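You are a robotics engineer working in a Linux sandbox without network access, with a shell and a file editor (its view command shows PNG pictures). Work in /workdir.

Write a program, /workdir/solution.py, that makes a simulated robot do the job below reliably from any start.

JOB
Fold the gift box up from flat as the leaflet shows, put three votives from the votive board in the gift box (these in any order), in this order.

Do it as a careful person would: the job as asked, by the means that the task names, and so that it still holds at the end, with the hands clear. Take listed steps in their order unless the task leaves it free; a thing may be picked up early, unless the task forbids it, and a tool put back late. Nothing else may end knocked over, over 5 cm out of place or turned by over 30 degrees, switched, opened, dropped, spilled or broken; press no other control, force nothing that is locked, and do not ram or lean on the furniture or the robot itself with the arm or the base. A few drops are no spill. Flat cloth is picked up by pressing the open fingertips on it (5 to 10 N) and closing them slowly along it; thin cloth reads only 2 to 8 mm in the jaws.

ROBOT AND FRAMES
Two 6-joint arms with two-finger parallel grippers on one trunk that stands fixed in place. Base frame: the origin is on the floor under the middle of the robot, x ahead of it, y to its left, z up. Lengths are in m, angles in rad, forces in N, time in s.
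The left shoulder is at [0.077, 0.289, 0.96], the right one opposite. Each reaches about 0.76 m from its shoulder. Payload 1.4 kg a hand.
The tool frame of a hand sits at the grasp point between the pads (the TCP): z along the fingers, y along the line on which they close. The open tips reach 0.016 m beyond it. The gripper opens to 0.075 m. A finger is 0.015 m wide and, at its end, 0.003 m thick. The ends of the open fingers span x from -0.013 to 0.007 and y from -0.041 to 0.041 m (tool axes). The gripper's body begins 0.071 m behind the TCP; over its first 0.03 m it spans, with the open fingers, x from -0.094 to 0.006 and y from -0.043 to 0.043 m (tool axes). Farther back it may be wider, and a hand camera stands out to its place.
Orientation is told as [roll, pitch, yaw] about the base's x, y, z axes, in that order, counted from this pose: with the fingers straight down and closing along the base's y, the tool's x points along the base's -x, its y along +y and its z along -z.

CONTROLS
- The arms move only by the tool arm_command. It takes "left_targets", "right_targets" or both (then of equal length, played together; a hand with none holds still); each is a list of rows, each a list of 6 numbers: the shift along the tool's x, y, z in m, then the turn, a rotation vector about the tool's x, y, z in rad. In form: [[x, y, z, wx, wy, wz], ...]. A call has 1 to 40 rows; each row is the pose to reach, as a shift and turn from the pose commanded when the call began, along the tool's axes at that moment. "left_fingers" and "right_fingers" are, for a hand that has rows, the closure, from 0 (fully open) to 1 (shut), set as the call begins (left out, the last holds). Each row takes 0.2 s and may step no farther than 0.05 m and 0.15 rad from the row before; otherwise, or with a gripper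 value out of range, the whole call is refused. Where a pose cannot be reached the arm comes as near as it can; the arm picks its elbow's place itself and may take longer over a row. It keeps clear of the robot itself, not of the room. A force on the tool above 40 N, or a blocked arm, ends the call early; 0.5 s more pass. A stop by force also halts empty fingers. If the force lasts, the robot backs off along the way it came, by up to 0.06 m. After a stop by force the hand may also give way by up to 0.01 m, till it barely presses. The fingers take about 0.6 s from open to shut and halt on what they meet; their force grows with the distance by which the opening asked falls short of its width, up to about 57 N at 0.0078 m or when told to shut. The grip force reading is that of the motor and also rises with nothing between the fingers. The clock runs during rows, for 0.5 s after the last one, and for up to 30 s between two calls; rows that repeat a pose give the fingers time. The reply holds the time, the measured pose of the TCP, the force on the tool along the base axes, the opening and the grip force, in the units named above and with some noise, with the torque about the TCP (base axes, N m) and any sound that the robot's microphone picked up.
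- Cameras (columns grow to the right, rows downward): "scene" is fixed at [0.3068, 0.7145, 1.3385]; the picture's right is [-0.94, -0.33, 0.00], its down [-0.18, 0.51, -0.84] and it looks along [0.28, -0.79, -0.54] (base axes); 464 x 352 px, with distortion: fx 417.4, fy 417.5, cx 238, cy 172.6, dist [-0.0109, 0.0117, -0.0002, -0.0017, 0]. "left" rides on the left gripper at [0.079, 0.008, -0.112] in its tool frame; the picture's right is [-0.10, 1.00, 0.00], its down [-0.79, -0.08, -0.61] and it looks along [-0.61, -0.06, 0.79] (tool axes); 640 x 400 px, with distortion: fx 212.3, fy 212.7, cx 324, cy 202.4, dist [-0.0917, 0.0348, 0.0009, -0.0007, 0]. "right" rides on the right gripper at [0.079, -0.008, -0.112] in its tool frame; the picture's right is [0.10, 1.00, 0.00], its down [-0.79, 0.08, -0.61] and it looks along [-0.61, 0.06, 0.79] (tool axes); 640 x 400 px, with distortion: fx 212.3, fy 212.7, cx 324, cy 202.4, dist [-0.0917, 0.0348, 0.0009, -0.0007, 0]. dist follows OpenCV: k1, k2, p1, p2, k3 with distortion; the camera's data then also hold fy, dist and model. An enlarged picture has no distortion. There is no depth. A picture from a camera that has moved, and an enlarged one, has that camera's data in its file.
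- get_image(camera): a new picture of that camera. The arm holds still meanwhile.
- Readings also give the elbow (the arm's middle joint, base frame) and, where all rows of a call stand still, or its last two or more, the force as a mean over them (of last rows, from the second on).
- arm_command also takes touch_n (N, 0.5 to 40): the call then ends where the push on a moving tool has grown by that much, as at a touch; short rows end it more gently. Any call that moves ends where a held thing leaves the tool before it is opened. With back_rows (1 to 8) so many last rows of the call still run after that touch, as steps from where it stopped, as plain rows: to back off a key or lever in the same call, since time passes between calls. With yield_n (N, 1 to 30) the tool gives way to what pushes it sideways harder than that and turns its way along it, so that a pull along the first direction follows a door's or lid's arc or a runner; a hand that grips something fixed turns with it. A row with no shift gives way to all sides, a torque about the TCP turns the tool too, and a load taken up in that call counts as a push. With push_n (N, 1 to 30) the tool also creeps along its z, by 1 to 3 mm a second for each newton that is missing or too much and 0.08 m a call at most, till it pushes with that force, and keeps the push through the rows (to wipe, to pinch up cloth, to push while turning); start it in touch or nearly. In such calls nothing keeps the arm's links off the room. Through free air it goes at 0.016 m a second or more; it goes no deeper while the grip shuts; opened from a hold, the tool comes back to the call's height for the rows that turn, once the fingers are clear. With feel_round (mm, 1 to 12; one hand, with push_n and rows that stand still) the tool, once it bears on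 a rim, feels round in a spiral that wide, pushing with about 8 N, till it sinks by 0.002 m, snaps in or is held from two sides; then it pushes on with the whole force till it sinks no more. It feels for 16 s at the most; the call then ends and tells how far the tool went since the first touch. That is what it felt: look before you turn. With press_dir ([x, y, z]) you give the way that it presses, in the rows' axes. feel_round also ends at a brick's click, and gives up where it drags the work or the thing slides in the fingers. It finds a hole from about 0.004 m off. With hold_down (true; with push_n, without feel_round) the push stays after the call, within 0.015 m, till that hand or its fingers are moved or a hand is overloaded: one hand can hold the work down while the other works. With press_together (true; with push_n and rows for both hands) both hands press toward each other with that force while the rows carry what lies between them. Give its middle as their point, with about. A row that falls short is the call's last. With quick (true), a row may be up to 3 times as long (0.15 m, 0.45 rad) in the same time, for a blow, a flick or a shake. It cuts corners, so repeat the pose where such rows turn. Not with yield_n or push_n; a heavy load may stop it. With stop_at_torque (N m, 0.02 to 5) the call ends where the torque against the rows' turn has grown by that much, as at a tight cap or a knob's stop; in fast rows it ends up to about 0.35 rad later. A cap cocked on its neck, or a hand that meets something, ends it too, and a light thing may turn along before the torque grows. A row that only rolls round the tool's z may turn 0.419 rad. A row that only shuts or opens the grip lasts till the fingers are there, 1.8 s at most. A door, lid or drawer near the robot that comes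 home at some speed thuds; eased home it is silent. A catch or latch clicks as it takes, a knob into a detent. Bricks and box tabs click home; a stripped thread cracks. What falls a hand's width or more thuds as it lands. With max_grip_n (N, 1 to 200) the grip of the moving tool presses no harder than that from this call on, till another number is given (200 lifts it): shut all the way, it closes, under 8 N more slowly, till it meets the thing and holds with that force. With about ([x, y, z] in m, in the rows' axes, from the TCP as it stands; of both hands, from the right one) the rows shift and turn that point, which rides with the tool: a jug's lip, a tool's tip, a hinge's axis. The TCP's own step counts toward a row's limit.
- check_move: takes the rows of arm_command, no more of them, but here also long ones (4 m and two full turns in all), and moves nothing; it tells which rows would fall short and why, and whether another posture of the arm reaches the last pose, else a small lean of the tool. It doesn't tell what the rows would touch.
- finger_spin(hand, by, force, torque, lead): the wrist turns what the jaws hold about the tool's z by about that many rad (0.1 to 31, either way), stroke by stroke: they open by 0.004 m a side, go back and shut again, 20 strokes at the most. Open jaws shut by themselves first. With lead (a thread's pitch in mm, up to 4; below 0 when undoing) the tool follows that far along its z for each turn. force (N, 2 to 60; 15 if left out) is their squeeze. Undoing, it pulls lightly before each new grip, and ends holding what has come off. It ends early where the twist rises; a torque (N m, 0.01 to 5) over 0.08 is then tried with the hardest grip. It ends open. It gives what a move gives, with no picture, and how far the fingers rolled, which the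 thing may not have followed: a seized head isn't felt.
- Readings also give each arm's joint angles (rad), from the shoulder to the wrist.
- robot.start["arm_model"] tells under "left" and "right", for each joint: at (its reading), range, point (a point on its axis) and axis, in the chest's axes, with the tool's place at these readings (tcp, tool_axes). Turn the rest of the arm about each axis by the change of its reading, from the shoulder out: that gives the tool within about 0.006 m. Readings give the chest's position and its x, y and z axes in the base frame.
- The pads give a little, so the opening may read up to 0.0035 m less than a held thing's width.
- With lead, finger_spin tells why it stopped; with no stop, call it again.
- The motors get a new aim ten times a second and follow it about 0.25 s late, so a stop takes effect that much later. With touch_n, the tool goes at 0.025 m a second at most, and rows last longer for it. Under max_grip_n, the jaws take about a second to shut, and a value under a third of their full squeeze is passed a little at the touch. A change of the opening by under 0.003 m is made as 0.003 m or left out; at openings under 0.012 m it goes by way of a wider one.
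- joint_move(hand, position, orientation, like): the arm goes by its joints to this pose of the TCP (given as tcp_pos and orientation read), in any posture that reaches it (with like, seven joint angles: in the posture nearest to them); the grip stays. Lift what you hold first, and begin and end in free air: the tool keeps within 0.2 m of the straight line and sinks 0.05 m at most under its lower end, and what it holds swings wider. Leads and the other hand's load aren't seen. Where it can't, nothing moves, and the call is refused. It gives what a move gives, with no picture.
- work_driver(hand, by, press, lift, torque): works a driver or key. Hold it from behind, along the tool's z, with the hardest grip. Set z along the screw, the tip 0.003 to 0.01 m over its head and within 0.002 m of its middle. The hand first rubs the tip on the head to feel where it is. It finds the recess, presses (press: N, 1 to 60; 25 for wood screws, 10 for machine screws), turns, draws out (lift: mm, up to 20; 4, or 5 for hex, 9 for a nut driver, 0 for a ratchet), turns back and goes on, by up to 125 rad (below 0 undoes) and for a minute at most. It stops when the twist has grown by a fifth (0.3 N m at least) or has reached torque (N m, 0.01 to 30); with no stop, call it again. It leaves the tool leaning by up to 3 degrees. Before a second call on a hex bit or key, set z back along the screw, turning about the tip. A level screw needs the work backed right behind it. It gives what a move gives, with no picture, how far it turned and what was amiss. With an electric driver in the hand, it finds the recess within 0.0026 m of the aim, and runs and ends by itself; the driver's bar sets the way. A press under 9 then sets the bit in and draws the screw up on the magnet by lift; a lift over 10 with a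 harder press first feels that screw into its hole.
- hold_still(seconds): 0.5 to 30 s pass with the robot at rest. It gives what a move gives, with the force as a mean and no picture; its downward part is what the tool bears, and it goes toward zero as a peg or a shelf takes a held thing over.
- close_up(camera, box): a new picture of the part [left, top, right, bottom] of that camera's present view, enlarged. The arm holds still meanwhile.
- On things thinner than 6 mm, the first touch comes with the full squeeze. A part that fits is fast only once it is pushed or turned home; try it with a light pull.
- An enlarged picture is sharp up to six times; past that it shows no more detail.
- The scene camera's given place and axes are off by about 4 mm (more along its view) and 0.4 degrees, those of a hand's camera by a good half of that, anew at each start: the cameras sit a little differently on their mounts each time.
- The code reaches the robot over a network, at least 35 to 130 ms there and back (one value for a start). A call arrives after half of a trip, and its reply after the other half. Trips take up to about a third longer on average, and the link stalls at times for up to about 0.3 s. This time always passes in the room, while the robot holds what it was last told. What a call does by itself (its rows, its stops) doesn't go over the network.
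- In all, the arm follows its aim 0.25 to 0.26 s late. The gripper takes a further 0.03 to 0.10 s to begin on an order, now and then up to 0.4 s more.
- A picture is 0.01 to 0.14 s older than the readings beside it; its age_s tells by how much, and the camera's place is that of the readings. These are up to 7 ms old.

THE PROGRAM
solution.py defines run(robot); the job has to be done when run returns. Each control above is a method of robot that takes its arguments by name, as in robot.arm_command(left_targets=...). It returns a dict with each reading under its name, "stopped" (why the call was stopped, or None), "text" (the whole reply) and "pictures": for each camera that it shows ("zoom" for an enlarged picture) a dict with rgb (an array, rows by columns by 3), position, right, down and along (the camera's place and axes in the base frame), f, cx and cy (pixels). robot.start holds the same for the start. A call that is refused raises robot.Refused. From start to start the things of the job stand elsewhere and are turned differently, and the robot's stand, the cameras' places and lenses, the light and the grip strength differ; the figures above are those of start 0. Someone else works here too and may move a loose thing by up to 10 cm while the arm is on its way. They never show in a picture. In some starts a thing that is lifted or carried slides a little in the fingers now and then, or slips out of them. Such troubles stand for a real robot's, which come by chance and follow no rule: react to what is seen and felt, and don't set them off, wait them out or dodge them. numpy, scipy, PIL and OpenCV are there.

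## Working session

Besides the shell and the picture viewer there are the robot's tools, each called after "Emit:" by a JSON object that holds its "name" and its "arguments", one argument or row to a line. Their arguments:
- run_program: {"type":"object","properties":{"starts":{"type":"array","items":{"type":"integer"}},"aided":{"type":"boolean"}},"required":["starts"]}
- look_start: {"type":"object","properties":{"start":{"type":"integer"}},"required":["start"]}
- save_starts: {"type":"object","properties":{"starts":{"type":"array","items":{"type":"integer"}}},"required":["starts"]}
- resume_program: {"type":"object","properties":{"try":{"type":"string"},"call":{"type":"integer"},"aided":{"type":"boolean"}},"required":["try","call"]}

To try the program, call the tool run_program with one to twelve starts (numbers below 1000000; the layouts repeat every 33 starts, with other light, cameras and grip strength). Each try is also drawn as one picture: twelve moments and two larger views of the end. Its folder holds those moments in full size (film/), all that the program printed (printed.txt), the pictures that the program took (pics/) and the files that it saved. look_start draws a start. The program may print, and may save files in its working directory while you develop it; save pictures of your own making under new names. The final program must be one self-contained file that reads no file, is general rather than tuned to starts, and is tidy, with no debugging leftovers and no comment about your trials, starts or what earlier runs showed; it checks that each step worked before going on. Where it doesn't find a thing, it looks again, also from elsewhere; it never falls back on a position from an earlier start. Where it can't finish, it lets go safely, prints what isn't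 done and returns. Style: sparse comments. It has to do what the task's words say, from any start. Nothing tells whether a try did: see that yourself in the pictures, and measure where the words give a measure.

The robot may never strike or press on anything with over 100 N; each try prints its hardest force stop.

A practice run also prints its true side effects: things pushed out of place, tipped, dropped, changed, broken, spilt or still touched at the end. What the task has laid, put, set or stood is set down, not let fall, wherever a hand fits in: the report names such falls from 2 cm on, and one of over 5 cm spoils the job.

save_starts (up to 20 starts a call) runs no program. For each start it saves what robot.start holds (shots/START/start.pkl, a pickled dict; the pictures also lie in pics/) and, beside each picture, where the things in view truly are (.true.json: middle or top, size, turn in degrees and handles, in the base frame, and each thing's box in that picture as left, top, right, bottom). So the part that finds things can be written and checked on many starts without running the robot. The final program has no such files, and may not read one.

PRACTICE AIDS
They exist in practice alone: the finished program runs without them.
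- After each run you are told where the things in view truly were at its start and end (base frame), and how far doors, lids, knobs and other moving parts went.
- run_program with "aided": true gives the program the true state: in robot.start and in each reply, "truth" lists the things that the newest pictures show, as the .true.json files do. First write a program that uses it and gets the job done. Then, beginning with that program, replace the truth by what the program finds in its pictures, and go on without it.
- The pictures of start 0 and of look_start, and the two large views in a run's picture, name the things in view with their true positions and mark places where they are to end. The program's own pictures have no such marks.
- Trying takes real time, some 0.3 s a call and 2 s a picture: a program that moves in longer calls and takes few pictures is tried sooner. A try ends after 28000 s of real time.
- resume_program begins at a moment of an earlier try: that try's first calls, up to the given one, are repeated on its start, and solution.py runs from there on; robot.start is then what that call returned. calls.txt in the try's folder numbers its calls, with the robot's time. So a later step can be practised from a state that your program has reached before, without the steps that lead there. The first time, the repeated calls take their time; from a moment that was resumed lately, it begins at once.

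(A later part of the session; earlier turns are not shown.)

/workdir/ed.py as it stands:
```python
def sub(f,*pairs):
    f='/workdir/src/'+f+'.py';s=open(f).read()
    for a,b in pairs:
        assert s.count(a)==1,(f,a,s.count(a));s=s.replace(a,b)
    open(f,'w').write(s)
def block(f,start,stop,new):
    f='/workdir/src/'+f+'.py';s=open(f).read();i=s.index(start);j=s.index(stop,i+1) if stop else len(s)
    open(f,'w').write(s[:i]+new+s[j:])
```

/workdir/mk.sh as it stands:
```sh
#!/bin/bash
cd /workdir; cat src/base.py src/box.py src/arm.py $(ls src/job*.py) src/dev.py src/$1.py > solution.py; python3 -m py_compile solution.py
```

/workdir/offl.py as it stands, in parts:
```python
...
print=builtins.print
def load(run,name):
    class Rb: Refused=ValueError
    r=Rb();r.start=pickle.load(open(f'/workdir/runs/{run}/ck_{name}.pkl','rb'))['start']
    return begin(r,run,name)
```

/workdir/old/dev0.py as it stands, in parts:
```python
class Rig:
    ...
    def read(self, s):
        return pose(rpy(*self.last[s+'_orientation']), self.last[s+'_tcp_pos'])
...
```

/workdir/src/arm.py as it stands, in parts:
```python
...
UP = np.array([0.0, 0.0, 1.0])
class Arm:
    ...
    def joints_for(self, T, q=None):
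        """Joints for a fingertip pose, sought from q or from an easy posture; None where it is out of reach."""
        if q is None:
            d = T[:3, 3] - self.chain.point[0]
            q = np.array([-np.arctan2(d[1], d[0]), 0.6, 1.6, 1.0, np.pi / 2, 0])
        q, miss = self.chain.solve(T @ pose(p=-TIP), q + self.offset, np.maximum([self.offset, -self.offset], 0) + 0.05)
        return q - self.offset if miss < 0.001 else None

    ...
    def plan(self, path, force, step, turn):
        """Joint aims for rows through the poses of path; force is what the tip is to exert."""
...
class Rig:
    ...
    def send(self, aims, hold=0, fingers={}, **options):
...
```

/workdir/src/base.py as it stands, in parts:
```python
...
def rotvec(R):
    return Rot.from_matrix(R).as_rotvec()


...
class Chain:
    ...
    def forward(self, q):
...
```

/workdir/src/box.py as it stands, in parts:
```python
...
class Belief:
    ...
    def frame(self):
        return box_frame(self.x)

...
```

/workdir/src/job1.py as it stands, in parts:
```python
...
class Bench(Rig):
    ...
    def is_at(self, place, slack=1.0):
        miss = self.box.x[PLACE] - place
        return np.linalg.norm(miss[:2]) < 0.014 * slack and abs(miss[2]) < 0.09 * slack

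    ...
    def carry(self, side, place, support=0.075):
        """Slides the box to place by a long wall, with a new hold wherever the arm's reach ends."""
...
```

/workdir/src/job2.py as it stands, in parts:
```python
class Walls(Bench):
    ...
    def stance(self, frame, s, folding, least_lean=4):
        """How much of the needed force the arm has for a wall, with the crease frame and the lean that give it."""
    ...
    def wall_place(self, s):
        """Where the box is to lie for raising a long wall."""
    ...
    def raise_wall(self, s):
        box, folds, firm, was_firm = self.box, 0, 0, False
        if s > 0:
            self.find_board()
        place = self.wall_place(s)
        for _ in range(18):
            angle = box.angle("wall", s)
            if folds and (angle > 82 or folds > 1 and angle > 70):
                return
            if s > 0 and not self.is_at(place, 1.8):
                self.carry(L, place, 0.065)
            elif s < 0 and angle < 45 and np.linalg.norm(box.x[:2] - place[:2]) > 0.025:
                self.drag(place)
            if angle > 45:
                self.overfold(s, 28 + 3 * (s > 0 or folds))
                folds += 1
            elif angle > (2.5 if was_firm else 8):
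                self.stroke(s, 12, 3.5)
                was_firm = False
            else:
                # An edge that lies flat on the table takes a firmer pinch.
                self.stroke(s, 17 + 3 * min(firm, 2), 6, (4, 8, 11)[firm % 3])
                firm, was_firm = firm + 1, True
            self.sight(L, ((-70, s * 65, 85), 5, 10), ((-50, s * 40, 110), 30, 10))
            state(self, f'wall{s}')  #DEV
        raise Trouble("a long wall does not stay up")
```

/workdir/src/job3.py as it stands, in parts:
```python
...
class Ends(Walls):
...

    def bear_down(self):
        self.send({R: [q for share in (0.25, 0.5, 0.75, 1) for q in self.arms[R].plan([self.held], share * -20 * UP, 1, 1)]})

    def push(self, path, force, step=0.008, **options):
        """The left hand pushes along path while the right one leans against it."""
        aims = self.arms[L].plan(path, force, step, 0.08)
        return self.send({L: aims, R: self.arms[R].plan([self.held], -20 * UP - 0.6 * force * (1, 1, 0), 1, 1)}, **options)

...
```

```bash
cd /workdir; cat offl.py; sed -n 165,246p runs/105_start236/log.txt | cut -c1-200; ls runs/105_start236 | head -60
```

```text
import os,sys,time
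os.makedirs('/tmp/o',exist_ok=True);os.chdir('/tmp/o')
exec(''.join(open(f'/workdir/src/{f}.py').read() for f in('base','box','arm','job1','job2','job3','job4','dev')))
print=builtins.print
def load(run,name):
    class Rb: Refused=ValueError
    r=Rb();r.start=pickle.load(open(f'/workdir/runs/{run}/ck_{name}.pkl','rb'))['start']
    return begin(r,run,name)
   p31: +[-46.3 17.3 12.5] -[-46.4 5.5 12.3] al 0.8 w 11.8 N 8 F [-1  0 32] bw=89 fw=153 lbe=-32 lfe=-39 rbe=-32 rfe=-39 box 0.441 0.245 144
   back: +[-39.0 69.1 42.5] -[-38.8 51.6 42.4] al 0.4 w 17.5 N 0 F [-2 -1  1] bw=89 fw=84 lbe=-32 lfe=-18 rbe=-32 rfe=-18 box 0.437 0.240 145
  look#306 l 86 s0.02 0.434 0.241 0.744 -34.8 w-=93 e--=-31 e-+=-33 w+=89~10 e+-=-19~12 e++=-19~12 | T bw=89 fw=84 lbe=-32 lfe=-18 rbe=-32 rfe=-18 box 0.437 0.240 145
> wall1_6 #306 clicks 0 bw=89 fw=84 lbe=-32 lfe=-18 rbe=-32 rfe=-18 box 0.437 0.240 145
  votives [ 594 -180][ 1 -9  2] [588 -91][-1 -7  2] [582  -1][-3 -4  2]
carry -1 [ 0.    -0.058  0.036] [ 0.05  0.   -1.  ] 8 8 [ 0.437  0.264 -1.361]
   carried: +[-0.2 -55.9 34.2] -[-0.2 -58.6 34.3] al -0.4 w 2.7 N 23 F [1 3 0] bw=90 fw=84 lbe=-32 lfe=-18 rbe=-32 rfe=-18 box 0.439 0.264 103
  look#319 l 139 s0.01 0.435 0.264 0.744 -76.9 w-=93 e--=-31 e-+=-33 w+=87 e+-=-18 e++=-19 | T bw=90 fw=84 lbe=-32 lfe=-18 rbe=-32 rfe=-18 box 0.439 0.264 103
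  look#322 l 206 s0.06 0.435 0.265 0.744 -77.0 w-=93 e--=-31 e-+=-33 w+=87 e+-=-18 e++=-19 | T bw=90 fw=84 lbe=-32 lfe=-18 rbe=-32 rfe=-18 box 0.439 0.264 103
  look#326 r 193 s0.03 0.436 0.266 0.744 -77.0 w-=93 e--=-31 e-+=-32 w+=87 e+-=-19 e++=-19 | T bw=90 fw=84 lbe=-32 lfe=-18 rbe=-32 box 0.439 0.264 103
  look#329 r 154 s0.01 0.436 0.266 0.744 -76.9 w-=93 e--=-31 e-+=-32 w+=87 e+-=-19 e++=-19 | T bw=90 fw=84 lbe=-32 lfe=-18 rbe=-32 box 0.439 0.264 103
  look#332 r 73 s0.01 0.436 0.266 0.744 -77.0 w-=93 e--=-31 e-+=-32 w+=87 e+-=-19 e++=-19 | T bw=90 fw=84 lbe=-32 lfe=-18 rbe=-32 rfe=-18 box 0.439 0.264 103
end stance 0 75 20 42
  look#335 r 105 s0.01 0.436 0.267 0.744 -76.7 w-=93 e--=-31 e-+=-32 w+=87 e+-=-19 e++=-19 | T bw=90 fw=84 lbe=-32 lfe=-18 rbe=-32 rfe=-18 box 0.439 0.264 103
  TEXT stopped in row 4 (right hand): the arm was blocked; the commanded pose is now the measured one
   held: +[74.8 -57.8 21.8] -[74.8 -55.5 21.8] al -0.5 w 2.3 N 33 F [1 0 2] bw=90 fw=84 lbe=-12 lfe=-18 rbe=-32 rfe=-18 box 0.439 0.264 103
> held_1 #342 clicks 0 bw=90 fw=84 lbe=-12 lfe=-18 rbe=-32 rfe=-18 box 0.439 0.264 103
   behind: +[-115.8 -101.8 9.4] -[-115.8 -101.8 9.4] al -11.3 w 0.0 N 22 F [ 0 -1  1] bw=90 fw=84 lbe=-12 lfe=-18 rbe=-32 box 0.439 0.264 103
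  TEXT stopped in row 9 (right hand): the arm was blocked; the commanded pose is now the measured one
   ear0: +[-135.8 -52.8 16.5] -[-135.8 -52.8 16.5] al -17.6 w 0.0 N 22 F [ 0 -1  0] bw=89 lbe=-12 lfe=-18 rbe=14 rfe=-18 box 0.439 0.264 103
  TEXT stopped in row 8 (right hand): the arm was blocked; the commanded pose is now the measured one
   ear45: +[-125.5 -27.8 16.4] -[-125.5 -27.8 16.4] al -12.6 w 0.0 N 21 F [-1 -1  0] bw=89 lbe=-9 lfe=-18 rbe=59 rfe=-18 box 0.441 0.263 102
  TEXT stopped in row 8 (right hand): the arm was blocked; the commanded pose is now the measured one
   ear90: +[-101.5 -20.7 16.7] -[-101.5 -20.7 16.7] al -0.6 w 0.0 N 21 F [-1  0  0] bw=90 lbe=-9 lfe=-18 rbe=100 rfe=-18 box 0.441 0.263 102
  TEXT stopped in row 7 (right hand): the arm was blocked; the commanded pose is now the measured one
   ear125: +[-72.9 -32.7 18.4] -[-72.9 -32.7 18.4] al 10.6 w 0.0 N 22 F [-1  0 -1] bw=89 fw=84 lbe=-10 rbe=146 rfe=-18 box 0.440 0.264 103
   ear149: +[-62.5 -49.7 16.7] -[-62.5 -49.7 16.7] al 16.9 w 0.0 N 22 F [-1  0  1] bw=90 fw=84 lbe=-12 lfe=-18 rbe=172 rfe=-18 box 0.439 0.264 103
  BEND l tuck_ear 33 z 0.83
   behind: +[-117.4 93.5 17.0] -[-117.4 93.5 17.0] al 0.9 w 0.0 N 22 F [-1  0  1] bw=90 fw=84 lbe=-13 rbe=89 rfe=-18 box 0.439 0.264 103
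   ear0: +[-133.5 51.6 8.2] -[-133.5 51.6 8.2] al -0.4 w 0.0 N 21 F [ 0  5 -1] bw=90 lbe=-13 lfe=-18 rbe=89 rfe=22 box 0.439 0.264 103
   ear45: +[-123.0 24.6 9.4] -[-123.0 24.6 9.4] al 1.0 w 0.0 N 22 F [-1  4  0] bw=90 fw=88 lbe=-13 rbe=89 rfe=66 box 0.439 0.264 103
  TEXT stopped in row 12 (right hand): the arm was blocked; the commanded pose is now the measured one
   ear90: +[-93.2 14.8 12.3] -[-93.2 14.8 12.3] al 1.6 w 0.0 N 22 F [0 1 1] bw=90 fw=84 lbe=-12 rbe=89 rfe=110 box 0.440 0.264 103
  TEXT stopped in row 8 (right hand): the arm was blocked; the commanded pose is now the measured one
   ear125: +[-76.4 29.8 16.7] -[-76.4 29.8 16.7] al -10.5 w 0.0 N 22 F [0 0 1] bw=90 fw=81 lbe=-11 rbe=89 rfe=136 box 0.441 0.263 102
  TEXT stopped in row 5 (right hand): the arm was blocked; the commanded pose is now the measured one
   ear149: +[-61.7 47.4 22.6] -[-61.7 47.4 22.6] al -17.1 w 0.0 N 22 F [ 0 -1  0] bw=89 fw=78 lbe=-10 lfe=-18 rbe=89 rfe=163 box 0.441 0.263 102
  TEXT stopped in row 6 (right hand): the arm was blocked; the commanded pose is now the measured one
   squared: +[-62.3 12.4 34.9] -[-62.7 56.1 34.3] al 0.8 w 43.7 N 1 F [0 0 0] bw=92 fw=92 lbe=-10 lfe=-18 rbe=89 rfe=85 box 0.440 0.264 103 t2
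   spread: +[-60.2 55.3 40.9] -[-59.9 99.0 40.9] al 0.0 w 43.7 N 0 F [ 0 -2  0] bw=90 fw=87 lbe=-11 lfe=-18 rbe=89 rfe=85 box 0.440 0.264 103
  look#372 l 84 s0.01 0.436 0.267 0.744 -76.8 w-=92~3 e--=88~3 e-+=-32 w+=91~3 e+-=88~3 e++=-19 | T bw=90 fw=87 lbe=-11 lfe=-18 rbe=89 rfe=85 box 0.440 0.263 103
  ears -1 [    0.  -116.  -430. -1182. -1028.  -638.]
  ears 1 [    0.   -37.  -292. -1153. -1725. -1956.]
> ears_1 #372 clicks 0 bw=90 fw=87 lbe=-11 lfe=-18 rbe=89 rfe=85 box 0.440 0.263 103
   lifted: +[75.9 -59.3 52.3] -[75.9 -57.0 52.3] al -0.4 w 2.3 N 33 F [-2  2 -1] bw=79 lbe=-11 lfe=-18 rbe=89 rfe=85 box 0.436 0.263 103 t12
   under: +[-201.0 -16.5 4.5] -[-140.8 -16.0 39.2] al -30.0 w 69.5 N 1 F [-3  3  0] bw=79 lbe=-11 lfe=-18 low=1 rbe=89 rfe=85 row=-2 box 0.437 0.262 102 t12
   landed: +[81.9 -60.1 17.4] -[81.9 -57.8 17.4] al -0.1 w 2.3 N 33 F [ 2 -1 19] bw=90 lbe=-11 lfe=-18 rbe=89 rfe=85 riw=2 row=6 rwt=3 box 0.444 0.257 102
   raised: +[-105.1 -17.1 87.8] -[-44.7 -16.6 122.2] al -29.6 w 69.5 N 0 F [-2  2 -1] bw=90 lbe=-11 lfe=-18 rbe=89 rfe=89 riw=5 row=85 rwt=6 box 0.444 0.257 102
  look#385 l 173 s0.10 0.440 0.260 0.744 -77.1 w-=92 e--=88~3 e-+=-32 w+=90 e+-=88~3 e++=-19 o-=40~15 | T bw=90 fw=86 lbe=-11 lfe=-18 rbe=89 riw=1 row=40 rwt=1 box 0.444 0.257 102
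  look#385 l 174 s0.09 0.440 0.261 0.744 -77.0 w-=92 e--=88~3 e-+=-32 w+=90 e+-=88~3 e++=-19 o-=40~15 | T bw=90 fw=86 lbe=-11 lfe=-18 rbe=89 riw=1 row=40 rwt=1 box 0.444 0.257 102
   off: +[-251.7 -20.2 87.4] -[-191.6 -20.4 122.3] al -30.1 w 69.5 N 0 F [ 2 -3  0] bw=90 fw=86 lbe=-11 lfe=-18 rbe=89 riw=1 row=40 rwt=1 box 0.444 0.257 102
> flap_1 #385 clicks 0 bw=90 fw=86 lbe=-11 lfe=-18 rbe=89 riw=1 row=40 rwt=1 box 0.444 0.257 102
   upright: +[-140.7 -17.9 54.8] -[-103.4 -17.3 77.5] al -31.4 w 43.7 N 0 F [-2  2  0] bw=90 lbe=-11 lfe=-18 rbe=90 rfe=90 riw=2 row=90 rwt=3 box 0.444 0.257 102
   c2_5: +[-133.1 -18.3 54.9] -[-95.7 -17.9 76.7] al -30.3 w 43.3 N 0 F [-6  2  0] bw=90 lbe=-11 lfe=-18 rbe=90 rfe=90 riw=10 row=90 rwt=15 box 0.444 0.257 102
   c2_15: +[-128.2 -18.4 52.8] -[-90.7 -18.0 74.4] al -30.0 w 43.3 N 0 F [-5  2  0] bw=90 lbe=-11 lfe=-18 rbe=90 rfe=90 riw=11 row=91 rwt=27 box 0.444 0.257 102
   c2_30: +[-125.4 -17.7 50.6] -[-87.6 -17.5 71.8] al -29.3 w 43.3 N 0 F [-5  2  2] bw=90 lbe=-11 lfe=-18 rbe=90 rfe=90 riw=11 row=91 rwt=36 box 0.444 0.257 102
   c2_45: +[-122.1 -17.3 45.1] -[-84.2 -17.2 66.0] al -28.9 w 43.3 N 0 F [-3  0  4] bw=90 lbe=-11 lfe=-18 rbe=90 rfe=90 riw=11 row=90 rwt=52 box 0.444 0.257 102
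   c2_60: +[-119.9 -16.8 37.4] -[-81.5 -16.8 58.3] al -28.5 w 43.7 N 0 F [-3 -1  4] bw=90 lbe=-11 lfe=-18 rbe=90 rfe=90 riw=10 row=90 rwt=75 box 0.444 0.257 102
   c2_75: +[-120.3 -16.5 30.9] -[-81.7 -16.5 51.4] al -28.0 w 43.7 N 0 F [-1  0  5] bw=90 lbe=-11 lfe=-18 rbe=90 rfe=90 riw=9 row=90 rwt=94 box 0.444 0.257 102
   c2_90: +[-116.5 -17.3 25.8] -[-77.6 -17.5 46.6] al -28.1 w 44.1 N 1 F [0 0 6] bw=90 lbe=-11 lfe=-18 rbe=90 rfe=90 riw=14 row=90 rwt=99 box 0.444 0.257 102
   c2_100: +[-116.1 -17.5 23.4] -[-77.3 -17.8 44.2] al -28.2 w 44.1 N 2 F [ 1 -1  6] bw=90 lbe=-11 lfe=-18 rbe=90 rfe=90 riw=17 row=90 rwt=100 box 0.444 0.257 102
   c3_47: +[-107.2 -18.0 25.8] -[-73.3 -18.1 38.2] al -20.0 w 36.1 N 1 F [0 2 3] bw=90 fw=86 lbe=-11 rbe=90 rfe=90 riw=26 row=90 rwt=100 box 0.444 0.257 102
   c3_44: +[-103.7 -18.4 27.1] -[-74.8 -18.6 32.0] al -9.6 w 29.3 N 1 F [0 3 2] bw=90 fw=86 lbe=-11 rbe=90 rfe=90 riw=39 row=90 rwt=100 box 0.444 0.257 102
   c3_36: +[-103.4 -19.1 25.9] -[-78.0 -18.9 28.5] al -6.0 w 25.5 N 2 F [-1 -1  4] bw=90 fw=86 lbe=-11 rbe=90 rfe=90 riw=48 row=90 rwt=100 box 0.444 0.257 102
   c3_27: +[-103.1 -18.8 24.6] -[-77.6 -18.8 26.4] al -4.2 w 25.5 N 2 F [-1 -1  5] bw=90 fw=86 lbe=-11 rbe=90 rfe=90 riw=49 row=90 rwt=100 box 0.444 0.257 102
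   c3_18: +[-102.8 -18.3 20.1] -[-79.6 -18.4 20.5] al -0.8 w 23.2 N 3 F [-2  0  6] bw=90 fw=86 lbe=-11 rbe=90 rfe=90 riw=58 row=90 rwt=99 box 0.444 0.257 102
> rolled_1 #400 clicks 0 bw=90 fw=86 lbe=-11 rbe=90 rfe=90 riw=58 row=90 rwt=99 box 0.444 0.257 102
  TEXT stopped in row 2 (right hand): the arm was blocked; the commanded pose is now the measured one
   squeezed: +[-102.3 -18.6 22.9] -[-93.6 -18.6 23.0] al -0.1 w 8.7 N 28 F [-1  1  1] bw=90 fw=86 lbe=-10 rbe=90 rfe=90 riw=110 row=90 rwt=71 box 0.444 0.257 102
   eased: +[-107.2 -18.1 25.6] -[-94.3 -18.1 25.5] al 0.2 w 12.9 N 0 F [ 1  1 -1] bw=90 fw=86 lbe=-11 low=1 rbe=90 rfe=90 riw=108 row=90 rwt=70 box 0.445 0.257 102 t1
   light: +[-104.1 -17.7 25.9] -[-95.4 -17.7 25.9] al 0.1 w 8.7 N 24 F [2 0 0] bw=90 fw=86 lbe=-11 low=1 rbe=90 rfe=90 riw=110 row=90 rwt=70 box 0.445 0.257 102 t1
  TEXT heard: click, click
  TEXT stopped in row 3 (right hand): the arm was blocked; the commanded pose is now the measured one
   slid: +[-104.4 -16.8 22.1] -[-95.3 -16.8 22.1] al 0.0 w 9.1 N 24 F [ 1 -2  3] bw=89 fw=87 lbe=-11 low=1 rbe=90 rfe=90 riw=98 row=90 rwt=82 box 0.445 0.257 102
   top11: +[-97.0 -1.2 53.9] -[-97.0 -1.2 53.9] al 0.0 w 0.0 N 32 F [ 0  0 14] bw=90 fw=88 lbe=-11 low=1 rbe=90 rfe=90 riw=92 row=90 rwt=88 box 0.445 0.257 102
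   top22: +[-97.2 -3.8 51.5] -[-97.2 -3.8 51.5] al -0.4 w 0.0 N 32 F [ 0  0 24] bw=90 fw=88 lbe=-11 low=1 rbe=90 rfe=90 riw=92 row=90 rwt=89 box 0.445 0.257 102
   top0: +[-98.9 -0.6 55.4] -[-98.9 -0.6 55.4] al 0.3 w 0.0 N 32 F [ 0 -3  3] bw=90 fw=88 lbe=-11 low=1 rbe=90 rfe=90 riw=92 row=90 rwt=89 box 0.445 0.257 102
> end_1 #427 clicks 2 bw=90 fw=88 lbe=-21 lfe=-18 rbe=90 rfe=90 riw=92 row=90 rwt=88 box 0.445 0.257 102
  votives [ 596 -182][  3 -11   2] [590 -91][ 1 -7  2] [583  -1][-2 -4  2]
carry -1 [ 0.    -0.058  0.036] [ 0.05  0.   -1.  ] 30 30 [ 0.437  0.16  -1.361]
   carried: +[-0.4 -56.8 35.6] -[-0.4 -59.1 35.6] al 0.8 w 2.3 N 23 F [ 0 -1  1] bw=90 fw=90 lbe=-21 lfe=-18 rbe=90 rfe=90 riw=92 row=90 rwt=88 box 0.445 0.160 -78 t1
  look#442 l 119 s0.00 0.448 0.153 0.744 -77.3 w-=91 e--=-19 e-+=88~3 w+=92 e+-=-32 e++=88~3 o+=90 t+=90 i+=90 | T bw=90 fw=90 lbe=-21 lfe=-18 rbe=90 rfe=90 riw=92 row=90 rwt=88 box 0.445 0.160 -78
calls.txt
ck_ears_1.pkl
ck_ears_2.pkl
ck_end_1.pkl
ck_end_2.pkl
ck_fill_1.pkl
ck_fill_2.pkl
ck_fill_3.pkl
ck_fill_4.pkl
ck_flap_1.pkl
ck_flap_2.pkl
ck_held_1.pkl
ck_held_2.pkl
ck_rolled_1.pkl
ck_rolled_2.pkl
ck_trouble_1.pkl
ck_wall-1_1.pkl
ck_wall-1_2.pkl
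ck_wall-1_3.pkl
ck_wall-1_4.pkl
ck_wall-1_5.pkl
ck_wall-1_6.pkl
ck_wall-1_7.pkl
ck_wall1_1.pkl
ck_wall1_2.pkl
ck_wall1_3.pkl
ck_wall1_4.pkl
ck_wall1_5.pkl
ck_wall1_6.pkl
film
film.png
fit_0004.jpg
fit_0008.jpg
fit_0011.jpg
fit_0014.jpg
fit_0017.jpg
fit_0024.jpg
fit_0037.jpg
fit_0041.jpg
fit_0056.jpg
fit_0060.jpg
fit_0073.jpg
fit_0077.jpg
fit_0095.jpg
fit_0103.jpg
fit_0114.jpg
fit_0118.jpg
fit_0132.jpg
fit_0151.jpg
fit_0172.jpg
fit_0185.jpg
fit_0189.jpg
fit_0202.jpg
fit_0206.jpg
fit_0222.jpg
fit_0226.jpg
fit_0242.jpg
fit_0246.jpg
fit_0265.jpg
fit_0269.jpg
```

```bash
cd /workdir; cat > /tmp/blk.py <<'E'
exec(open('/workdir/offl.py').read())
for run,ck in (('105_start236','held_1'),('105_start237','held_1'),('105_start236','held_2'),('105_start238','held_1'),('105_start231','held_1'),('105_start219','held_1'),('105_start259','held_1'),('105_start259','held_2')):
    g=load(run,ck);a=g.arms[R]
    q=a.joints_for(g.held)
    print(run,ck,'q',np.degrees(q).round(), 'range',np.degrees(a.chain.range).round().T.tolist() if ck=='x' else '')
    for F in (-20*UP,-20*UP-0.6*g.box.frame[:3,1]*3,-14*UP):
        give,share=a.give(q,F)
        aim=q+give*min(share,1)
        A,B=a.chain.forward(q)[0],a.chain.forward(aim)[0]
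        print('   give',np.degrees(give).round(1),'share',round(share,2),'shift',np.linalg.norm(A[:3,3]-B[:3,3]).round(3),'turn',np.linalg.norm(rotvec(A[:3,:3].T@B[:3,:3])).round(2),'aim',np.degrees(aim).round(), B[:3,3].round(3))
print(np.degrees(a.chain.range).round())
E
python3 /tmp/blk.py; grep -c "blocked" runs/10[3-5]*/log.txt runs/09[4-8]*/log.txt | grep -v ":0"
```

```text
105_start236 held_1 q [ 48.  64.  59.  29.  58. -45.] range 
   give [ 0.   8.1  4.7 10.2  7.3  0.1] share 0.83 shift 0.124 turn 0.35 aim [ 48.  70.  63.  37.  64. -45.] [0.359 0.1   0.686]
   give [ 0.5  8.3  5.  12.1  6.   0.5] share 0.78 shift 0.124 turn 0.36 aim [ 48.  70.  63.  38.  62. -45.] [0.351 0.102 0.689]
   give [0.  5.7 3.3 7.1 5.1 0.1] share 1.16 shift 0.105 turn 0.29 aim [ 48.  69.  62.  36.  63. -45.] [0.367 0.112 0.699]
105_start237 held_1 q [ 45.  58.  72.  23.  55. -46.] range 
   give [ 0.   7.8  4.6 10.4  7.2  0.2] share 0.92 shift 0.131 turn 0.38 aim [ 45.  65.  76.  33.  62. -46.] [0.347 0.058 0.684]
   give [ 0.5  8.   4.9 12.3  5.9  0.6] share 0.85 shift 0.13 turn 0.39 aim [ 45.  64.  76.  34.  60. -45.] [0.339 0.061 0.687]
   give [0.  5.4 3.2 7.3 5.  0.1] share 1.33 shift 0.101 turn 0.29 aim [ 45.  63.  75.  31.  60. -46.] [0.36  0.077 0.702]
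105_start236 held_2 q [ 44.  55.  73.  32.  63. -52.] range 
   give [0.  7.2 4.1 6.7 5.8 0. ] share 1.1 shift 0.116 turn 0.33 aim [ 44.  63.  77.  39.  68. -52.] [0.353 0.027 0.693]
   give [0.4 7.4 4.5 8.8 4.7 0.5] share 1.01 shift 0.126 turn 0.37 aim [ 45.  63.  77.  41.  67. -51.] [0.339 0.023 0.692]
   give [0.  5.  2.9 4.7 4.1 0. ] share 1.57 shift 0.082 turn 0.23 aim [ 44.  60.  76.  37.  67. -52.] [0.369 0.049 0.714]
105_start238 held_1 q [ 47.  57.  71.  20.  56. -45.] range 
   give [ 0.   7.8  4.6 10.8  6.8  0.2] share 0.89 shift 0.132 turn 0.38 aim [ 47.  64.  75.  30.  62. -45.] [0.345 0.084 0.689]
   give [ 0.5  8.1  5.  12.7  5.5  0.7] share 0.83 shift 0.131 turn 0.39 aim [ 48.  64.  75.  30.  60. -44.] [0.336 0.086 0.693]
   give [0.  5.5 3.2 7.6 4.8 0.1] share 1.3 shift 0.104 turn 0.3 aim [ 47.  63.  75.  27.  60. -45.] [0.356 0.102 0.707]
105_start231 held_1 q [ 33.  45.  92.  35.  58. -79.] range 
   give [0.  6.1 3.4 3.  6.9 0.1] share 1.71 shift 0.086 turn 0.25 aim [ 33.  51.  95.  38.  65. -79.] [ 0.365 -0.067  0.716]
   give [0.2 6.4 3.9 5.5 6.5 0.6] share 1.46 shift 0.097 turn 0.3 aim [ 33.  51.  96.  41.  65. -78.] [ 0.351 -0.074  0.715]
   give [0.  4.3 2.4 2.1 4.8 0.1] share 2.59 shift 0.06 turn 0.18 aim [ 33.  49.  94.  38.  63. -79.] [ 0.378 -0.052  0.731]
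105_start219 held_1 q [ 30.  48.  89.  42.  58. -84.] range 
   give [0.  6.2 3.4 2.4 7.  0.2] share 1.5 shift 0.083 turn 0.24 aim [ 30.  54.  92.  44.  65. -84.] [ 0.369 -0.088  0.707]
   give [0.1 6.4 3.9 4.9 6.7 0.7] share 1.32 shift 0.094 turn 0.3 aim [ 30.  54.  93.  47.  65. -84.] [ 0.354 -0.094  0.707]
   give [0.  4.3 2.4 1.7 4.9 0.1] share 2.13 shift 0.059 turn 0.17 aim [ 30.  52.  91.  43.  63. -84.] [ 0.381 -0.073  0.722]
105_start259 held_1 q [ 44.  48.  88.  25.  63. -57.] range 
   give [0.  6.6 3.9 6.7 5.5 0.1] share 1.09 shift 0.107 turn 0.32 aim [ 44.  54.  92.  32.  69. -57.] [ 0.334 -0.004  0.701]
   give [0.4 6.8 4.3 8.9 4.5 0.6] share 0.99 shift 0.118 turn 0.36 aim [ 44.  54.  93.  34.  68. -56.] [ 0.32  -0.009  0.7  ]
   give [0.  4.6 2.7 4.7 3.9 0.1] share 1.5 shift 0.076 turn 0.22 aim [ 44.  52.  91.  30.  67. -57.] [0.349 0.017 0.719]
105_start259 held_2 q [ 42.  43.  97.  17.  66. -45.] range 
   give [0.  6.4 3.9 8.  5.  0. ] share 1.2 shift 0.109 turn 0.33 aim [ 42.  50. 101.  25.  71. -45.] [ 0.328 -0.025  0.703]
   give [0.4 6.6 4.3 9.9 3.6 0.5] share 1.09 shift 0.119 turn 0.37 aim [ 43.  50. 101.  27.  70. -45.] [ 0.314 -0.029  0.702]
   give [0.  4.5 2.7 5.6 3.5 0. ] share 1.73 shift 0.077 turn 0.23 aim [ 42.  48. 100.  22.  70. -45.] [ 0.345 -0.004  0.72 ]
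[[-148.  173.]
 [ -88.  118.]
 [   2.  175.]
 [ -88.   88.]
 [   2.  178.]
 [-118.  118.]]
runs/105_start236/log.txt:11
runs/105_start237/log.txt:4
```

```bash
cd /workdir; sed -n 1,100p runs/105_start236/log.txt | grep -v "^   [a-z]" | cut -c1-200
```

```text
  look#4 l 151 s0.05 0.505 0.302 0.741 -98.0  | T  box 0.501 0.304 82
  look#8 l 156 s0.02 0.503 0.307 0.742 -96.9  | T  box 0.501 0.304 82
  look#11 l 122 s0.02 0.503 0.308 0.742 -97.2  | T  box 0.501 0.304 82
  look#14 l 122 s0.02 0.503 0.306 0.745 -97.3  | T  box 0.501 0.304 82
  look#17 l 110 s0.01 0.501 0.306 0.746 -97.6  | T  box 0.501 0.304 82
  votives [ 609 -189][ 16 -18   4] [599 -96][ 10 -12   4] [590  -4][ 5 -7  4]
  look#24 l 75 s0.01 0.501 0.305 0.746 -97.7  | T  box 0.501 0.304 82
  look#37 l 126 s0.02 0.499 0.306 0.746 -97.6 w-=12~15 | T bw=14 box 0.500 0.304 82
> wall-1_1 #37 clicks 0 bw=14 box 0.500 0.304 82
  look#41 l 75 s0.01 0.500 0.306 0.746 -97.7 w-=12~2 | T bw=14 box 0.500 0.304 82
  look#56 l 123 s0.01 0.499 0.306 0.746 -97.6 w-=20~15 | T bw=22 box 0.499 0.304 82
> wall-1_2 #56 clicks 0 bw=22 box 0.499 0.304 82
  look#60 l 81 s0.01 0.499 0.305 0.746 -97.7 w-=20~2 | T bw=22 box 0.499 0.304 82
  look#73 l 124 s0.01 0.498 0.306 0.746 -97.7 w-=26~15 | T bw=28 box 0.498 0.305 82
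> wall-1_3 #73 clicks 0 bw=28 box 0.498 0.305 82
  look#77 l 87 s0.01 0.498 0.306 0.746 -97.7 w-=27 | T bw=28 box 0.498 0.305 82
  look#95 l 122 s0.02 0.503 0.306 0.746 -97.2 w-=32~15 | T bw=33 box 0.503 0.304 82
> wall-1_4 #95 clicks 0 bw=33 box 0.503 0.304 82
Trouble in raising the front wall: a long wall is out of reach
Traceback (most recent call last):
  File "solution.py", line 1589, in work
    step()
    ~~~~^^
  File "solution.py", line 1579, in <lambda>
    ("raising the front wall", lambda: job.raise_wall(-1)),
                                       ~~~~~~~~~~~~~~^^^^
  File "solution.py", line 1083, in raise_wall
    self.stroke(s, 12, 3.5)
    ~~~~~~~~~~~^^^^^^^^^^^^
  File "solution.py", line 977, in stroke
    raise Trouble("a long wall is out of reach")
<run_path>.Trouble: a long wall is out of reach

> trouble_1 #95 clicks 0 bw=33 box 0.503 0.304 82
  look#103 l 156 s0.02 0.503 0.302 0.746 -97.3 w-=34~10 | T bw=33 box 0.503 0.304 82
  look#114 l 128 s0.01 0.459 0.307 0.747 -97.0 w-=34 | T bw=33 box 0.460 0.304 82
  look#118 l 88 s0.01 0.460 0.306 0.746 -97.0 w-=34 | T bw=33 box 0.460 0.304 82
  look#132 l 127 s0.02 0.459 0.306 0.746 -97.0 w-=62~15 e-+=-1 | T bw=60 box 0.459 0.304 82
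> wall-1_5 #132 clicks 0 bw=60 box 0.459 0.304 82
   90: +[-38.2 -50.6 43.6] -[-38.2 -52.9 43.8] al -4.2 w 2.3 N 22 F [-1 -2 20] bw=95 box 0.461 0.305 83
   110: +[-37.9 -19.7 30.6] -[-37.8 -26.1 31.9] al -11.5 w 6.5 N 28 F [ 0 -3 16] bw=133 box 0.461 0.305 83
   130: +[-37.9 -14.8 26.2] -[-37.9 -21.8 27.9] al -13.2 w 7.2 N 15 F [ 1 -4 19] bw=140 lbe=-6 rbe=-6 box 0.461 0.305 83
   150: +[-37.7 -12.2 22.5] -[-37.7 -20.0 24.5] al -14.9 w 8.0 N 8 F [ 0 -4 21] bw=145 lbe=-15 rbe=-15 box 0.461 0.305 83
  look#151 l 116 s0.02 0.457 0.305 0.746 -95.5 w-=80~10 e--=-7~12 e-+=-19~12 | T bw=77 lbe=-8 rbe=-8 box 0.458 0.303 84
> wall-1_6 #151 clicks 0 bw=77 lbe=-8 rbe=-8 box 0.458 0.303 84
   90: +[-38.3 -52.1 42.7] -[-38.3 -54.4 42.9] al -4.7 w 2.3 N 28 F [-1 -1 19] bw=96 lbe=-8 rbe=-8 box 0.457 0.304 84
   110: +[-38.2 -19.7 27.8] -[-38.2 -26.7 29.2] al -11.5 w 7.2 N 29 F [ 0 -3 16] bw=137 lbe=-8 rbe=-8 box 0.457 0.304 84
   130: +[-37.5 -15.2 23.2] -[-37.5 -23.0 25.1] al -13.4 w 8.0 N 15 F [ 1 -5 17] bw=144 lbe=-15 rbe=-15 box 0.457 0.304 84
   150: +[-37.9 -13.5 19.9] -[-37.9 -21.6 22.1] al -15.0 w 8.4 N 8 F [ 0 -4 22] bw=148 lbe=-23 rbe=-23 box 0.457 0.304 84
  look#172 l 157 s0.02 0.448 0.306 0.746 -93.7 w-=92~10 e--=-31~12 e-+=-32~12 | T bw=88 lbe=-32 rbe=-32 box 0.450 0.304 86
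> wall-1_7 #172 clicks 0 bw=88 lbe=-32 rbe=-32 box 0.450 0.304 86
  votives [ 596 -186][  3 -15   4] [589 -95][  0 -11   4] [582  -5][-3 -8  4]
```

```bash
cd /workdir; cat > /tmp/p.py <<'E'
import sys; sys.path.insert(0,'/workdir')
from ed import *
sub('job3',
("""    def bear_down(self):
        self.send({R: [q for share in (0.25, 0.5, 0.75, 1) for q in self.arms[R].plan([self.held], share * -20 * UP, 1, 1)]})
""",
"""    def brace(self, force, share=1.0):
        \"\"\"The right hand's aim for exerting the force at its hold, as far as the arm can without stopping.\"\"\"
        arm = self.arms[R]
        return arm.plan([self.held], share * force * min(0.86 * arm.give(arm.q, force)[1], 1), 1, 1)

    def bear_down(self):
        self.send({R: [q for share in (0.25, 0.5, 0.75, 1) for q in self.brace(-20 * UP, share)]})
"""),
("R: self.arms[R].plan([self.held], -20 * UP - 0.6 * force * (1, 1, 0), 1, 1)}","R: self.brace(-20 * UP - 0.6 * force * (1, 1, 0))}"))
sub('job2',
("""            if s > 0 and not self.is_at(place, 1.8):
                self.carry(L, place, 0.065)
            elif s < 0 and angle < 45 and np.linalg.norm(box.x[:2] - place[:2]) > 0.025:
""",
"""            too_far = s < 0 and not self.stance(box.frame, s, angle > 45)[0]
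            if too_far:
                place = self.wall_place(s)
            if s > 0 and not self.is_at(place, 1.8):
                self.carry(L, place, 0.065)
            elif too_far or s < 0 and angle < 45 and np.linalg.norm(box.x[:2] - place[:2]) > 0.025:
"""))
E
python3 /tmp/p.py; ./mk.sh main; cat sum.py
```

```text
import sys,glob,re
for d in sorted(glob.glob(f'runs/{sys.argv[1]}*')):
    out=[];last=None
    for l in open(d+'/log.txt'):
        l=l.strip()
        m=re.match(r'> ([a-z]+-?1?)_(\d+) #(\d+)',l)
        if m:
            k=m[1]
            if k.startswith('wall'):
                if k!=last: out.append('|'+k)
                a=[int(v) for v in re.findall(r'\b[fb]w=(-?\d+)',l)]
                out.append(str((max(a) if k=='wall-1' else min(a) if len(a)>1 else 0) if a else 0))
            elif k in('held','end','fill','trouble'): out.append(f'{k}_{m[2]}#{m[3]}')
            last=k
        elif l.startswith('TEXT'):
            out.append('<click>' if 'click' in l else '<'+re.sub(r'stopped in row \d+ |; the commanded.*|\(the readings.*| hand| the','',l[5:])[:70]+'>')
        elif re.match('Trouble|LOST|The |Not done|[A-Za-z]*Error',l): out.append('['+l[:90]+']')
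    print(d[5:],' '.join(out))
```

Emit:
{"name": "run_program", "arguments": {
  "starts": [236,237,238],
  "aided": true
}}

```text
start 236: the program ran to its end; ended at 1018 s after 629 calls; force stops 0; side effects: none; picture: runs/106_start236/film.png
truly, at the start (base frame, m): gift box middle [0.501, 0.304, 0.741], turned 82.0 degrees; votive middle [0.585, 0.003, 0.769], turned -177.0 degrees; gift box inside top [0.497, 0.305, 0.743], turned 82.0 degrees; votive middle [0.589, -0.084, 0.769], turned -177.0 degrees; votive middle [0.593, -0.171, 0.769], turned -177.0 degrees; gift box left back ear middle [0.402, 0.193, 0.741], turned to 0.0 degrees (shut 90.0, open 0.0); gift box back wall middle [0.419, 0.316, 0.741], turned to -0.0 degrees (shut 90.0, open 0.0); gift box left outer wall middle [0.482, 0.176, 0.741], turned to 0.0 degrees (shut 90.0, open 0.0); gift box left wall top middle [0.478, 0.146, 0.741], turned to -0.0 degrees (shut 90.0, open 0.0); gift box left inner wall middle [0.474, 0.117, 0.741], turned to -0.0 degrees (shut 90.0, open 0.0); votive board middle [0.589, -0.084, 0.743], turned -177.0 degrees; gift box right back ear middle [0.438, 0.439, 0.741], turned to -0.0 degrees (shut 90.0, open 0.0); gift box left front ear middle [0.564, 0.169, 0.741], turned to -0.0 degrees (shut 90.0, open 0.0); gift box front wall middle [0.583, 0.292, 0.741], turned to -0.0 degrees (shut 90.0, open 0.0); gift box right outer wall middle [0.52, 0.433, 0.741], turned to 0.0 degrees (shut 90.0, open 0.0); gift box right wall top middle [0.524, 0.462, 0.741], turned to -0.0 degrees (shut 90.0, open 0.0)
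truly, at the end (base frame, m): gift box middle [0.449, 0.057, 0.741], turned -93.0 degrees; votive middle [0.447, 0.112, 0.766], turned -127.0 degrees; gift box inside top [0.453, 0.057, 0.743], turned -93.0 degrees; votive middle [0.441, 0.052, 0.766], turned -107.0 degrees; votive middle [0.434, -0.014, 0.766], turned -125.0 degrees; gift box left wall top middle [0.454, 0.157, 0.795], turned to 88.8 degrees (shut 90.0, open 0.0); gift box left outer wall middle [0.454, 0.16, 0.768], turned to 89.5 degrees (shut 90.0, open 0.0); gift box left inner wall middle [0.454, 0.153, 0.769], turned to 90.4 degrees (shut 90.0, open 0.0); gift box right wall top middle [0.444, -0.043, 0.795], turned to 88.7 degrees (shut 90.0, open 0.0); gift box right outer wall middle [0.444, -0.047, 0.768], turned to 89.5 degrees (shut 90.0, open 0.0); gift box right inner wall middle [0.445, -0.04, 0.769], turned to 90.6 degrees (shut 90.0, open 0.0); mailing box middle [0.545, 0.664, 0.762], turned 164.0 degrees; gift box front wall middle [0.393, 0.059, 0.768], turned to 90.2 degrees (shut 90.0, open 0.0)
truly, parts that move: gift box left back ear turns from 90 (shut) to 0 (open) degrees: 0 at the start, -51.5 to 172 on the way, 89.5 at the end; gift box back wall turns from 90 (shut) to 0 (open) degrees: -0 at the start, -0 to 156.2 on the way, 89.4 at the end; gift box left outer wall turns from 90 (shut) to 0 (open) degrees: 0 at the start, -3.8 to 90.6 on the way, 89.5 at the end; gift box left wall top turns from 90 (shut) to 0 (open) degrees: -0 at the start, -0 to 100 on the way, 88.8 at the end; gift box left inner wall turns from 90 (shut) to 0 (open) degrees: -0 at the start, -0 to 111 on the way, 90.4 at the end; gift box right back ear turns from 90 (shut) to 0 (open) degrees: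 -0 at the start, -51.5 to 167.4 on the way, 89.5 at the end; gift box left front ear turns from 90 (shut) to 0 (open) degrees: -0 at the start, -78.8 to 172 on the way, 89.5 at the end; gift box front wall turns from 90 (shut) to 0 (open) degrees: -0 at the start, -0 to 163.3 on the way, 90.2 at the end

start 237: the program ran to its end; ended at 1008 s after 584 calls; force stops 0; side effects: none; picture: runs/106_start237/film.png
truly, at the start (base frame, m): gift box middle [0.519, 0.256, 0.741], turned -68.0 degrees; votive middle [0.492, -0.139, 0.769], turned -148.0 degrees; gift box inside top [0.522, 0.258, 0.743], turned -68.0 degrees; votive middle [0.539, -0.212, 0.769], turned -148.0 degrees; votive middle [0.445, -0.065, 0.769], turned -148.0 degrees; gift box front wall middle [0.442, 0.225, 0.741], turned to -0.0 degrees (shut 90.0, open 0.0); gift box right front ear middle [0.49, 0.11, 0.741], turned to 0.0 degrees (shut 90.0, open 0.0); gift box left front ear middle [0.396, 0.34, 0.741], turned to -0.0 degrees (shut 90.0, open 0.0); gift box right outer wall middle [0.568, 0.136, 0.741], turned to 0.0 degrees (shut 90.0, open 0.0); gift box left outer wall middle [0.469, 0.376, 0.741], turned to 0.0 degrees (shut 90.0, open 0.0); gift box right wall top middle [0.579, 0.108, 0.741], turned to -0.0 degrees (shut 90.0, open 0.0); gift box left wall top middle [0.458, 0.404, 0.741], turned to -0.0 degrees (shut 90.0, open 0.0); gift box right inner wall middle [0.591, 0.081, 0.741], turned to -0.0 degrees (shut 90.0, open 0.0); gift box left inner wall middle [0.447, 0.431, 0.741], turned to -0.0 degrees (shut 90.0, open 0.0); gift box back wall middle [0.596, 0.288, 0.741], turned to -0.0 degrees (shut 90.0, open 0.0); gift box right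 back ear middle [0.642, 0.172, 0.741], turned to -0.0 degrees (shut 90.0, open 0.0)
truly, at the end (base frame, m): gift box middle [0.443, 0.129, 0.741], turned 88.0 degrees; votive middle [0.437, 0.179, 0.766], turned -153.0 degrees; gift box inside top [0.439, 0.129, 0.743], turned 88.0 degrees; votive middle [0.435, 0.117, 0.766], turned -119.0 degrees; votive middle [0.437, 0.058, 0.766], turned -68.0 degrees; gift box right wall top middle [0.447, 0.229, 0.795], turned to 87.7 degrees (shut 90.0, open 0.0); gift box right outer wall middle [0.447, 0.232, 0.768], turned to 89.5 degrees (shut 90.0, open 0.0); gift box right inner wall middle [0.446, 0.225, 0.769], turned to 91.5 degrees (shut 90.0, open 0.0); gift box back wall middle [0.386, 0.131, 0.768], turned to 90.4 degrees (shut 90.0, open 0.0); votive board middle [0.492, -0.139, 0.743], turned -148.0 degrees; gift box front wall middle [0.499, 0.126, 0.768], turned to 89.4 degrees (shut 90.0, open 0.0); mailing box middle [0.602, 0.615, 0.762], turned 6.0 degrees; gift box left wall top middle [0.439, 0.028, 0.795], turned to 89.1 degrees (shut 90.0, open 0.0)
truly, parts that move: gift box front wall turns from 90 (shut) to 0 (open) degrees: -0 at the start, -0 to 159.8 on the way, 89.4 at the end; gift box right front ear turns from 90 (shut) to 0 (open) degrees: 0 at the start, -63.4 to 172 on the way, 89.5 at the end; gift box left front ear turns from 90 (shut) to 0 (open) degrees: -0 at the start, -63.4 to 172 on the way, 89.5 at the end; gift box right outer wall turns from 90 (shut) to 0 (open) degrees: 0 at the start, -6.1 to 90.5 on the way, 89.5 at the end; gift box left outer wall turns from 90 (shut) to 0 (open) degrees: 0 at the start, -4.4 to 90.5 on the way, 89.5 at the end; gift box right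 wall top turns from 90 (shut) to 0 (open) degrees: -0 at the start, -0 to 99.9 on the way, 87.7 at the end; gift box left wall top turns from 90 (shut) to 0 (open) degrees: -0 at the start, -0 to 99.7 on the way, 89.1 at the end; gift box right inner wall turns from 90 (shut) to 0 (open) degrees: -0 at the start, -0 to 111 on the way, 91.5 at the end

start 238: the program ran to its end; ended at 989 s after 593 calls; force stops 0; side effects: none; picture: runs/106_start238/film.png
truly, at the start (base frame, m): gift box middle [0.503, 0.246, 0.741], turned -104.0 degrees; votive middle [0.504, -0.045, 0.769], turned -15.0 degrees; gift box inside top [0.507, 0.245, 0.743], turned -104.0 degrees; votive middle [0.481, -0.129, 0.769], turned -15.0 degrees; votive middle [0.458, -0.212, 0.769], turned -15.0 degrees; gift box right front ear middle [0.393, 0.145, 0.741], turned to -0.0 degrees (shut 90.0, open 0.0); gift box front wall middle [0.422, 0.266, 0.741], turned to -0.0 degrees (shut 90.0, open 0.0); gift box right outer wall middle [0.471, 0.12, 0.741], turned to 0.0 degrees (shut 90.0, open 0.0); gift box right wall top middle [0.464, 0.091, 0.741], turned to -0.0 degrees (shut 90.0, open 0.0); gift box right inner wall middle [0.456, 0.063, 0.741], turned to -0.0 degrees (shut 90.0, open 0.0); gift box left front ear middle [0.454, 0.387, 0.741], turned to -0.0 degrees (shut 90.0, open 0.0); gift box right back ear middle [0.551, 0.105, 0.741], turned to -0.0 degrees (shut 90.0, open 0.0); gift box back wall middle [0.583, 0.226, 0.741], turned to -0.0 degrees (shut 90.0, open 0.0); gift box left outer wall middle [0.534, 0.372, 0.741], turned to 0.0 degrees (shut 90.0, open 0.0); gift box left wall top middle [0.542, 0.401, 0.741], turned to -0.0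 degrees (shut 90.0, open 0.0); gift box left back ear middle [0.612, 0.347, 0.741], turned to 0.0 degrees (shut 90.0, open 0.0)
truly, at the end (base frame, m): gift box middle [0.447, 0.144, 0.741], turned 88.0 degrees; votive middle [0.444, 0.198, 0.766], turned -6.0 degrees; gift box inside top [0.443, 0.144, 0.743], turned 88.0 degrees; votive middle [0.442, 0.14, 0.766], turned 13.0 degrees; votive middle [0.44, 0.079, 0.766], turned 31.0 degrees; gift box right wall top middle [0.452, 0.244, 0.795], turned to 88.4 degrees (shut 90.0, open 0.0); gift box right outer wall middle [0.452, 0.248, 0.768], turned to 89.5 degrees (shut 90.0, open 0.0); gift box right inner wall middle [0.451, 0.24, 0.769], turned to 90.9 degrees (shut 90.0, open 0.0); votive board middle [0.481, -0.129, 0.743], turned -15.0 degrees; gift box back wall middle [0.391, 0.146, 0.768], turned to 90.3 degrees (shut 90.0, open 0.0); gift box front wall middle [0.504, 0.142, 0.768], turned to 89.4 degrees (shut 90.0, open 0.0); mailing box middle [0.59, 0.628, 0.762], turned 162.0 degrees; gift box left wall top middle [0.443, 0.044, 0.795], turned to 89.3 degrees (shut 90.0, open 0.0)
truly, parts that move: gift box right front ear turns from 90 (shut) to 0 (open) degrees: -0 at the start, -27.8 to 170.8 on the way, 89.5 at the end; gift box front wall turns from 90 (shut) to 0 (open) degrees: -0 at the start, -0 to 149.1 on the way, 89.4 at the end; gift box right outer wall turns from 90 (shut) to 0 (open) degrees: 0 at the start, -4.8 to 90.5 on the way, 89.5 at the end; gift box right wall top turns from 90 (shut) to 0 (open) degrees: -0 at the start, -0 to 100 on the way, 88.4 at the end; gift box right inner wall turns from 90 (shut) to 0 (open) degrees: -0 at the start, -0 to 110.9 on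 the way, 90.9 at the end; gift box left front ear turns from 90 (shut) to 0 (open) degrees: -0 at the start, -27.8 to 172 on the way, 89.5 at the end; gift box right back ear turns from 90 (shut) to 0 (open) degrees: -0 at the start, -54.1 to 172 on the way, 89.5 at the end; gift box back wall turns from 90 (shut) to 0 (open) degrees: -0 at the start, -0 to 157.3 on the way, 90.3 at the end
```

```bash
cd /workdir; python3 sum.py 106; grep -n "too_far\|def brace" src/job2.py src/job3.py
```

```text
106_start236 |wall-1 14 22 26 32 60 78 87 |wall1 14 21 26 50 85 88 held_1#315 <click> end_1#392 held_2#418 <(left): held thing left tool> <click> end_2#491 fill_1#522 fill_2#557 fill_3#592 fill_4#627 [The box is folded and holds three votives.]
106_start237 |wall-1 12 22 27 57 77 89 |wall1 12 20 25 57 88 held_1#273 <click> end_1#351 held_2#377 <click> end_2#453 fill_1#483 fill_2#516 fill_3#549 fill_4#582 [The box is folded and holds three votives.]
106_start238 |wall-1 13 21 26 32 61 81 |wall1 12 21 26 56 83 held_1#288 <click> end_1#367 held_2#391 <click> end_2#460 fill_1#491 fill_2#524 fill_3#557 fill_4#591 [The box is folded and holds three votives.]
src/job2.py:131:            too_far = s < 0 and not self.stance(box.frame, s, angle > 45)[0]
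src/job2.py:132:            if too_far:
src/job2.py:136:            elif too_far or s < 0 and angle < 45 and np.linalg.norm(box.x[:2] - place[:2]) > 0.025:
src/job3.py:60:    def brace(self, force, share=1.0):
```

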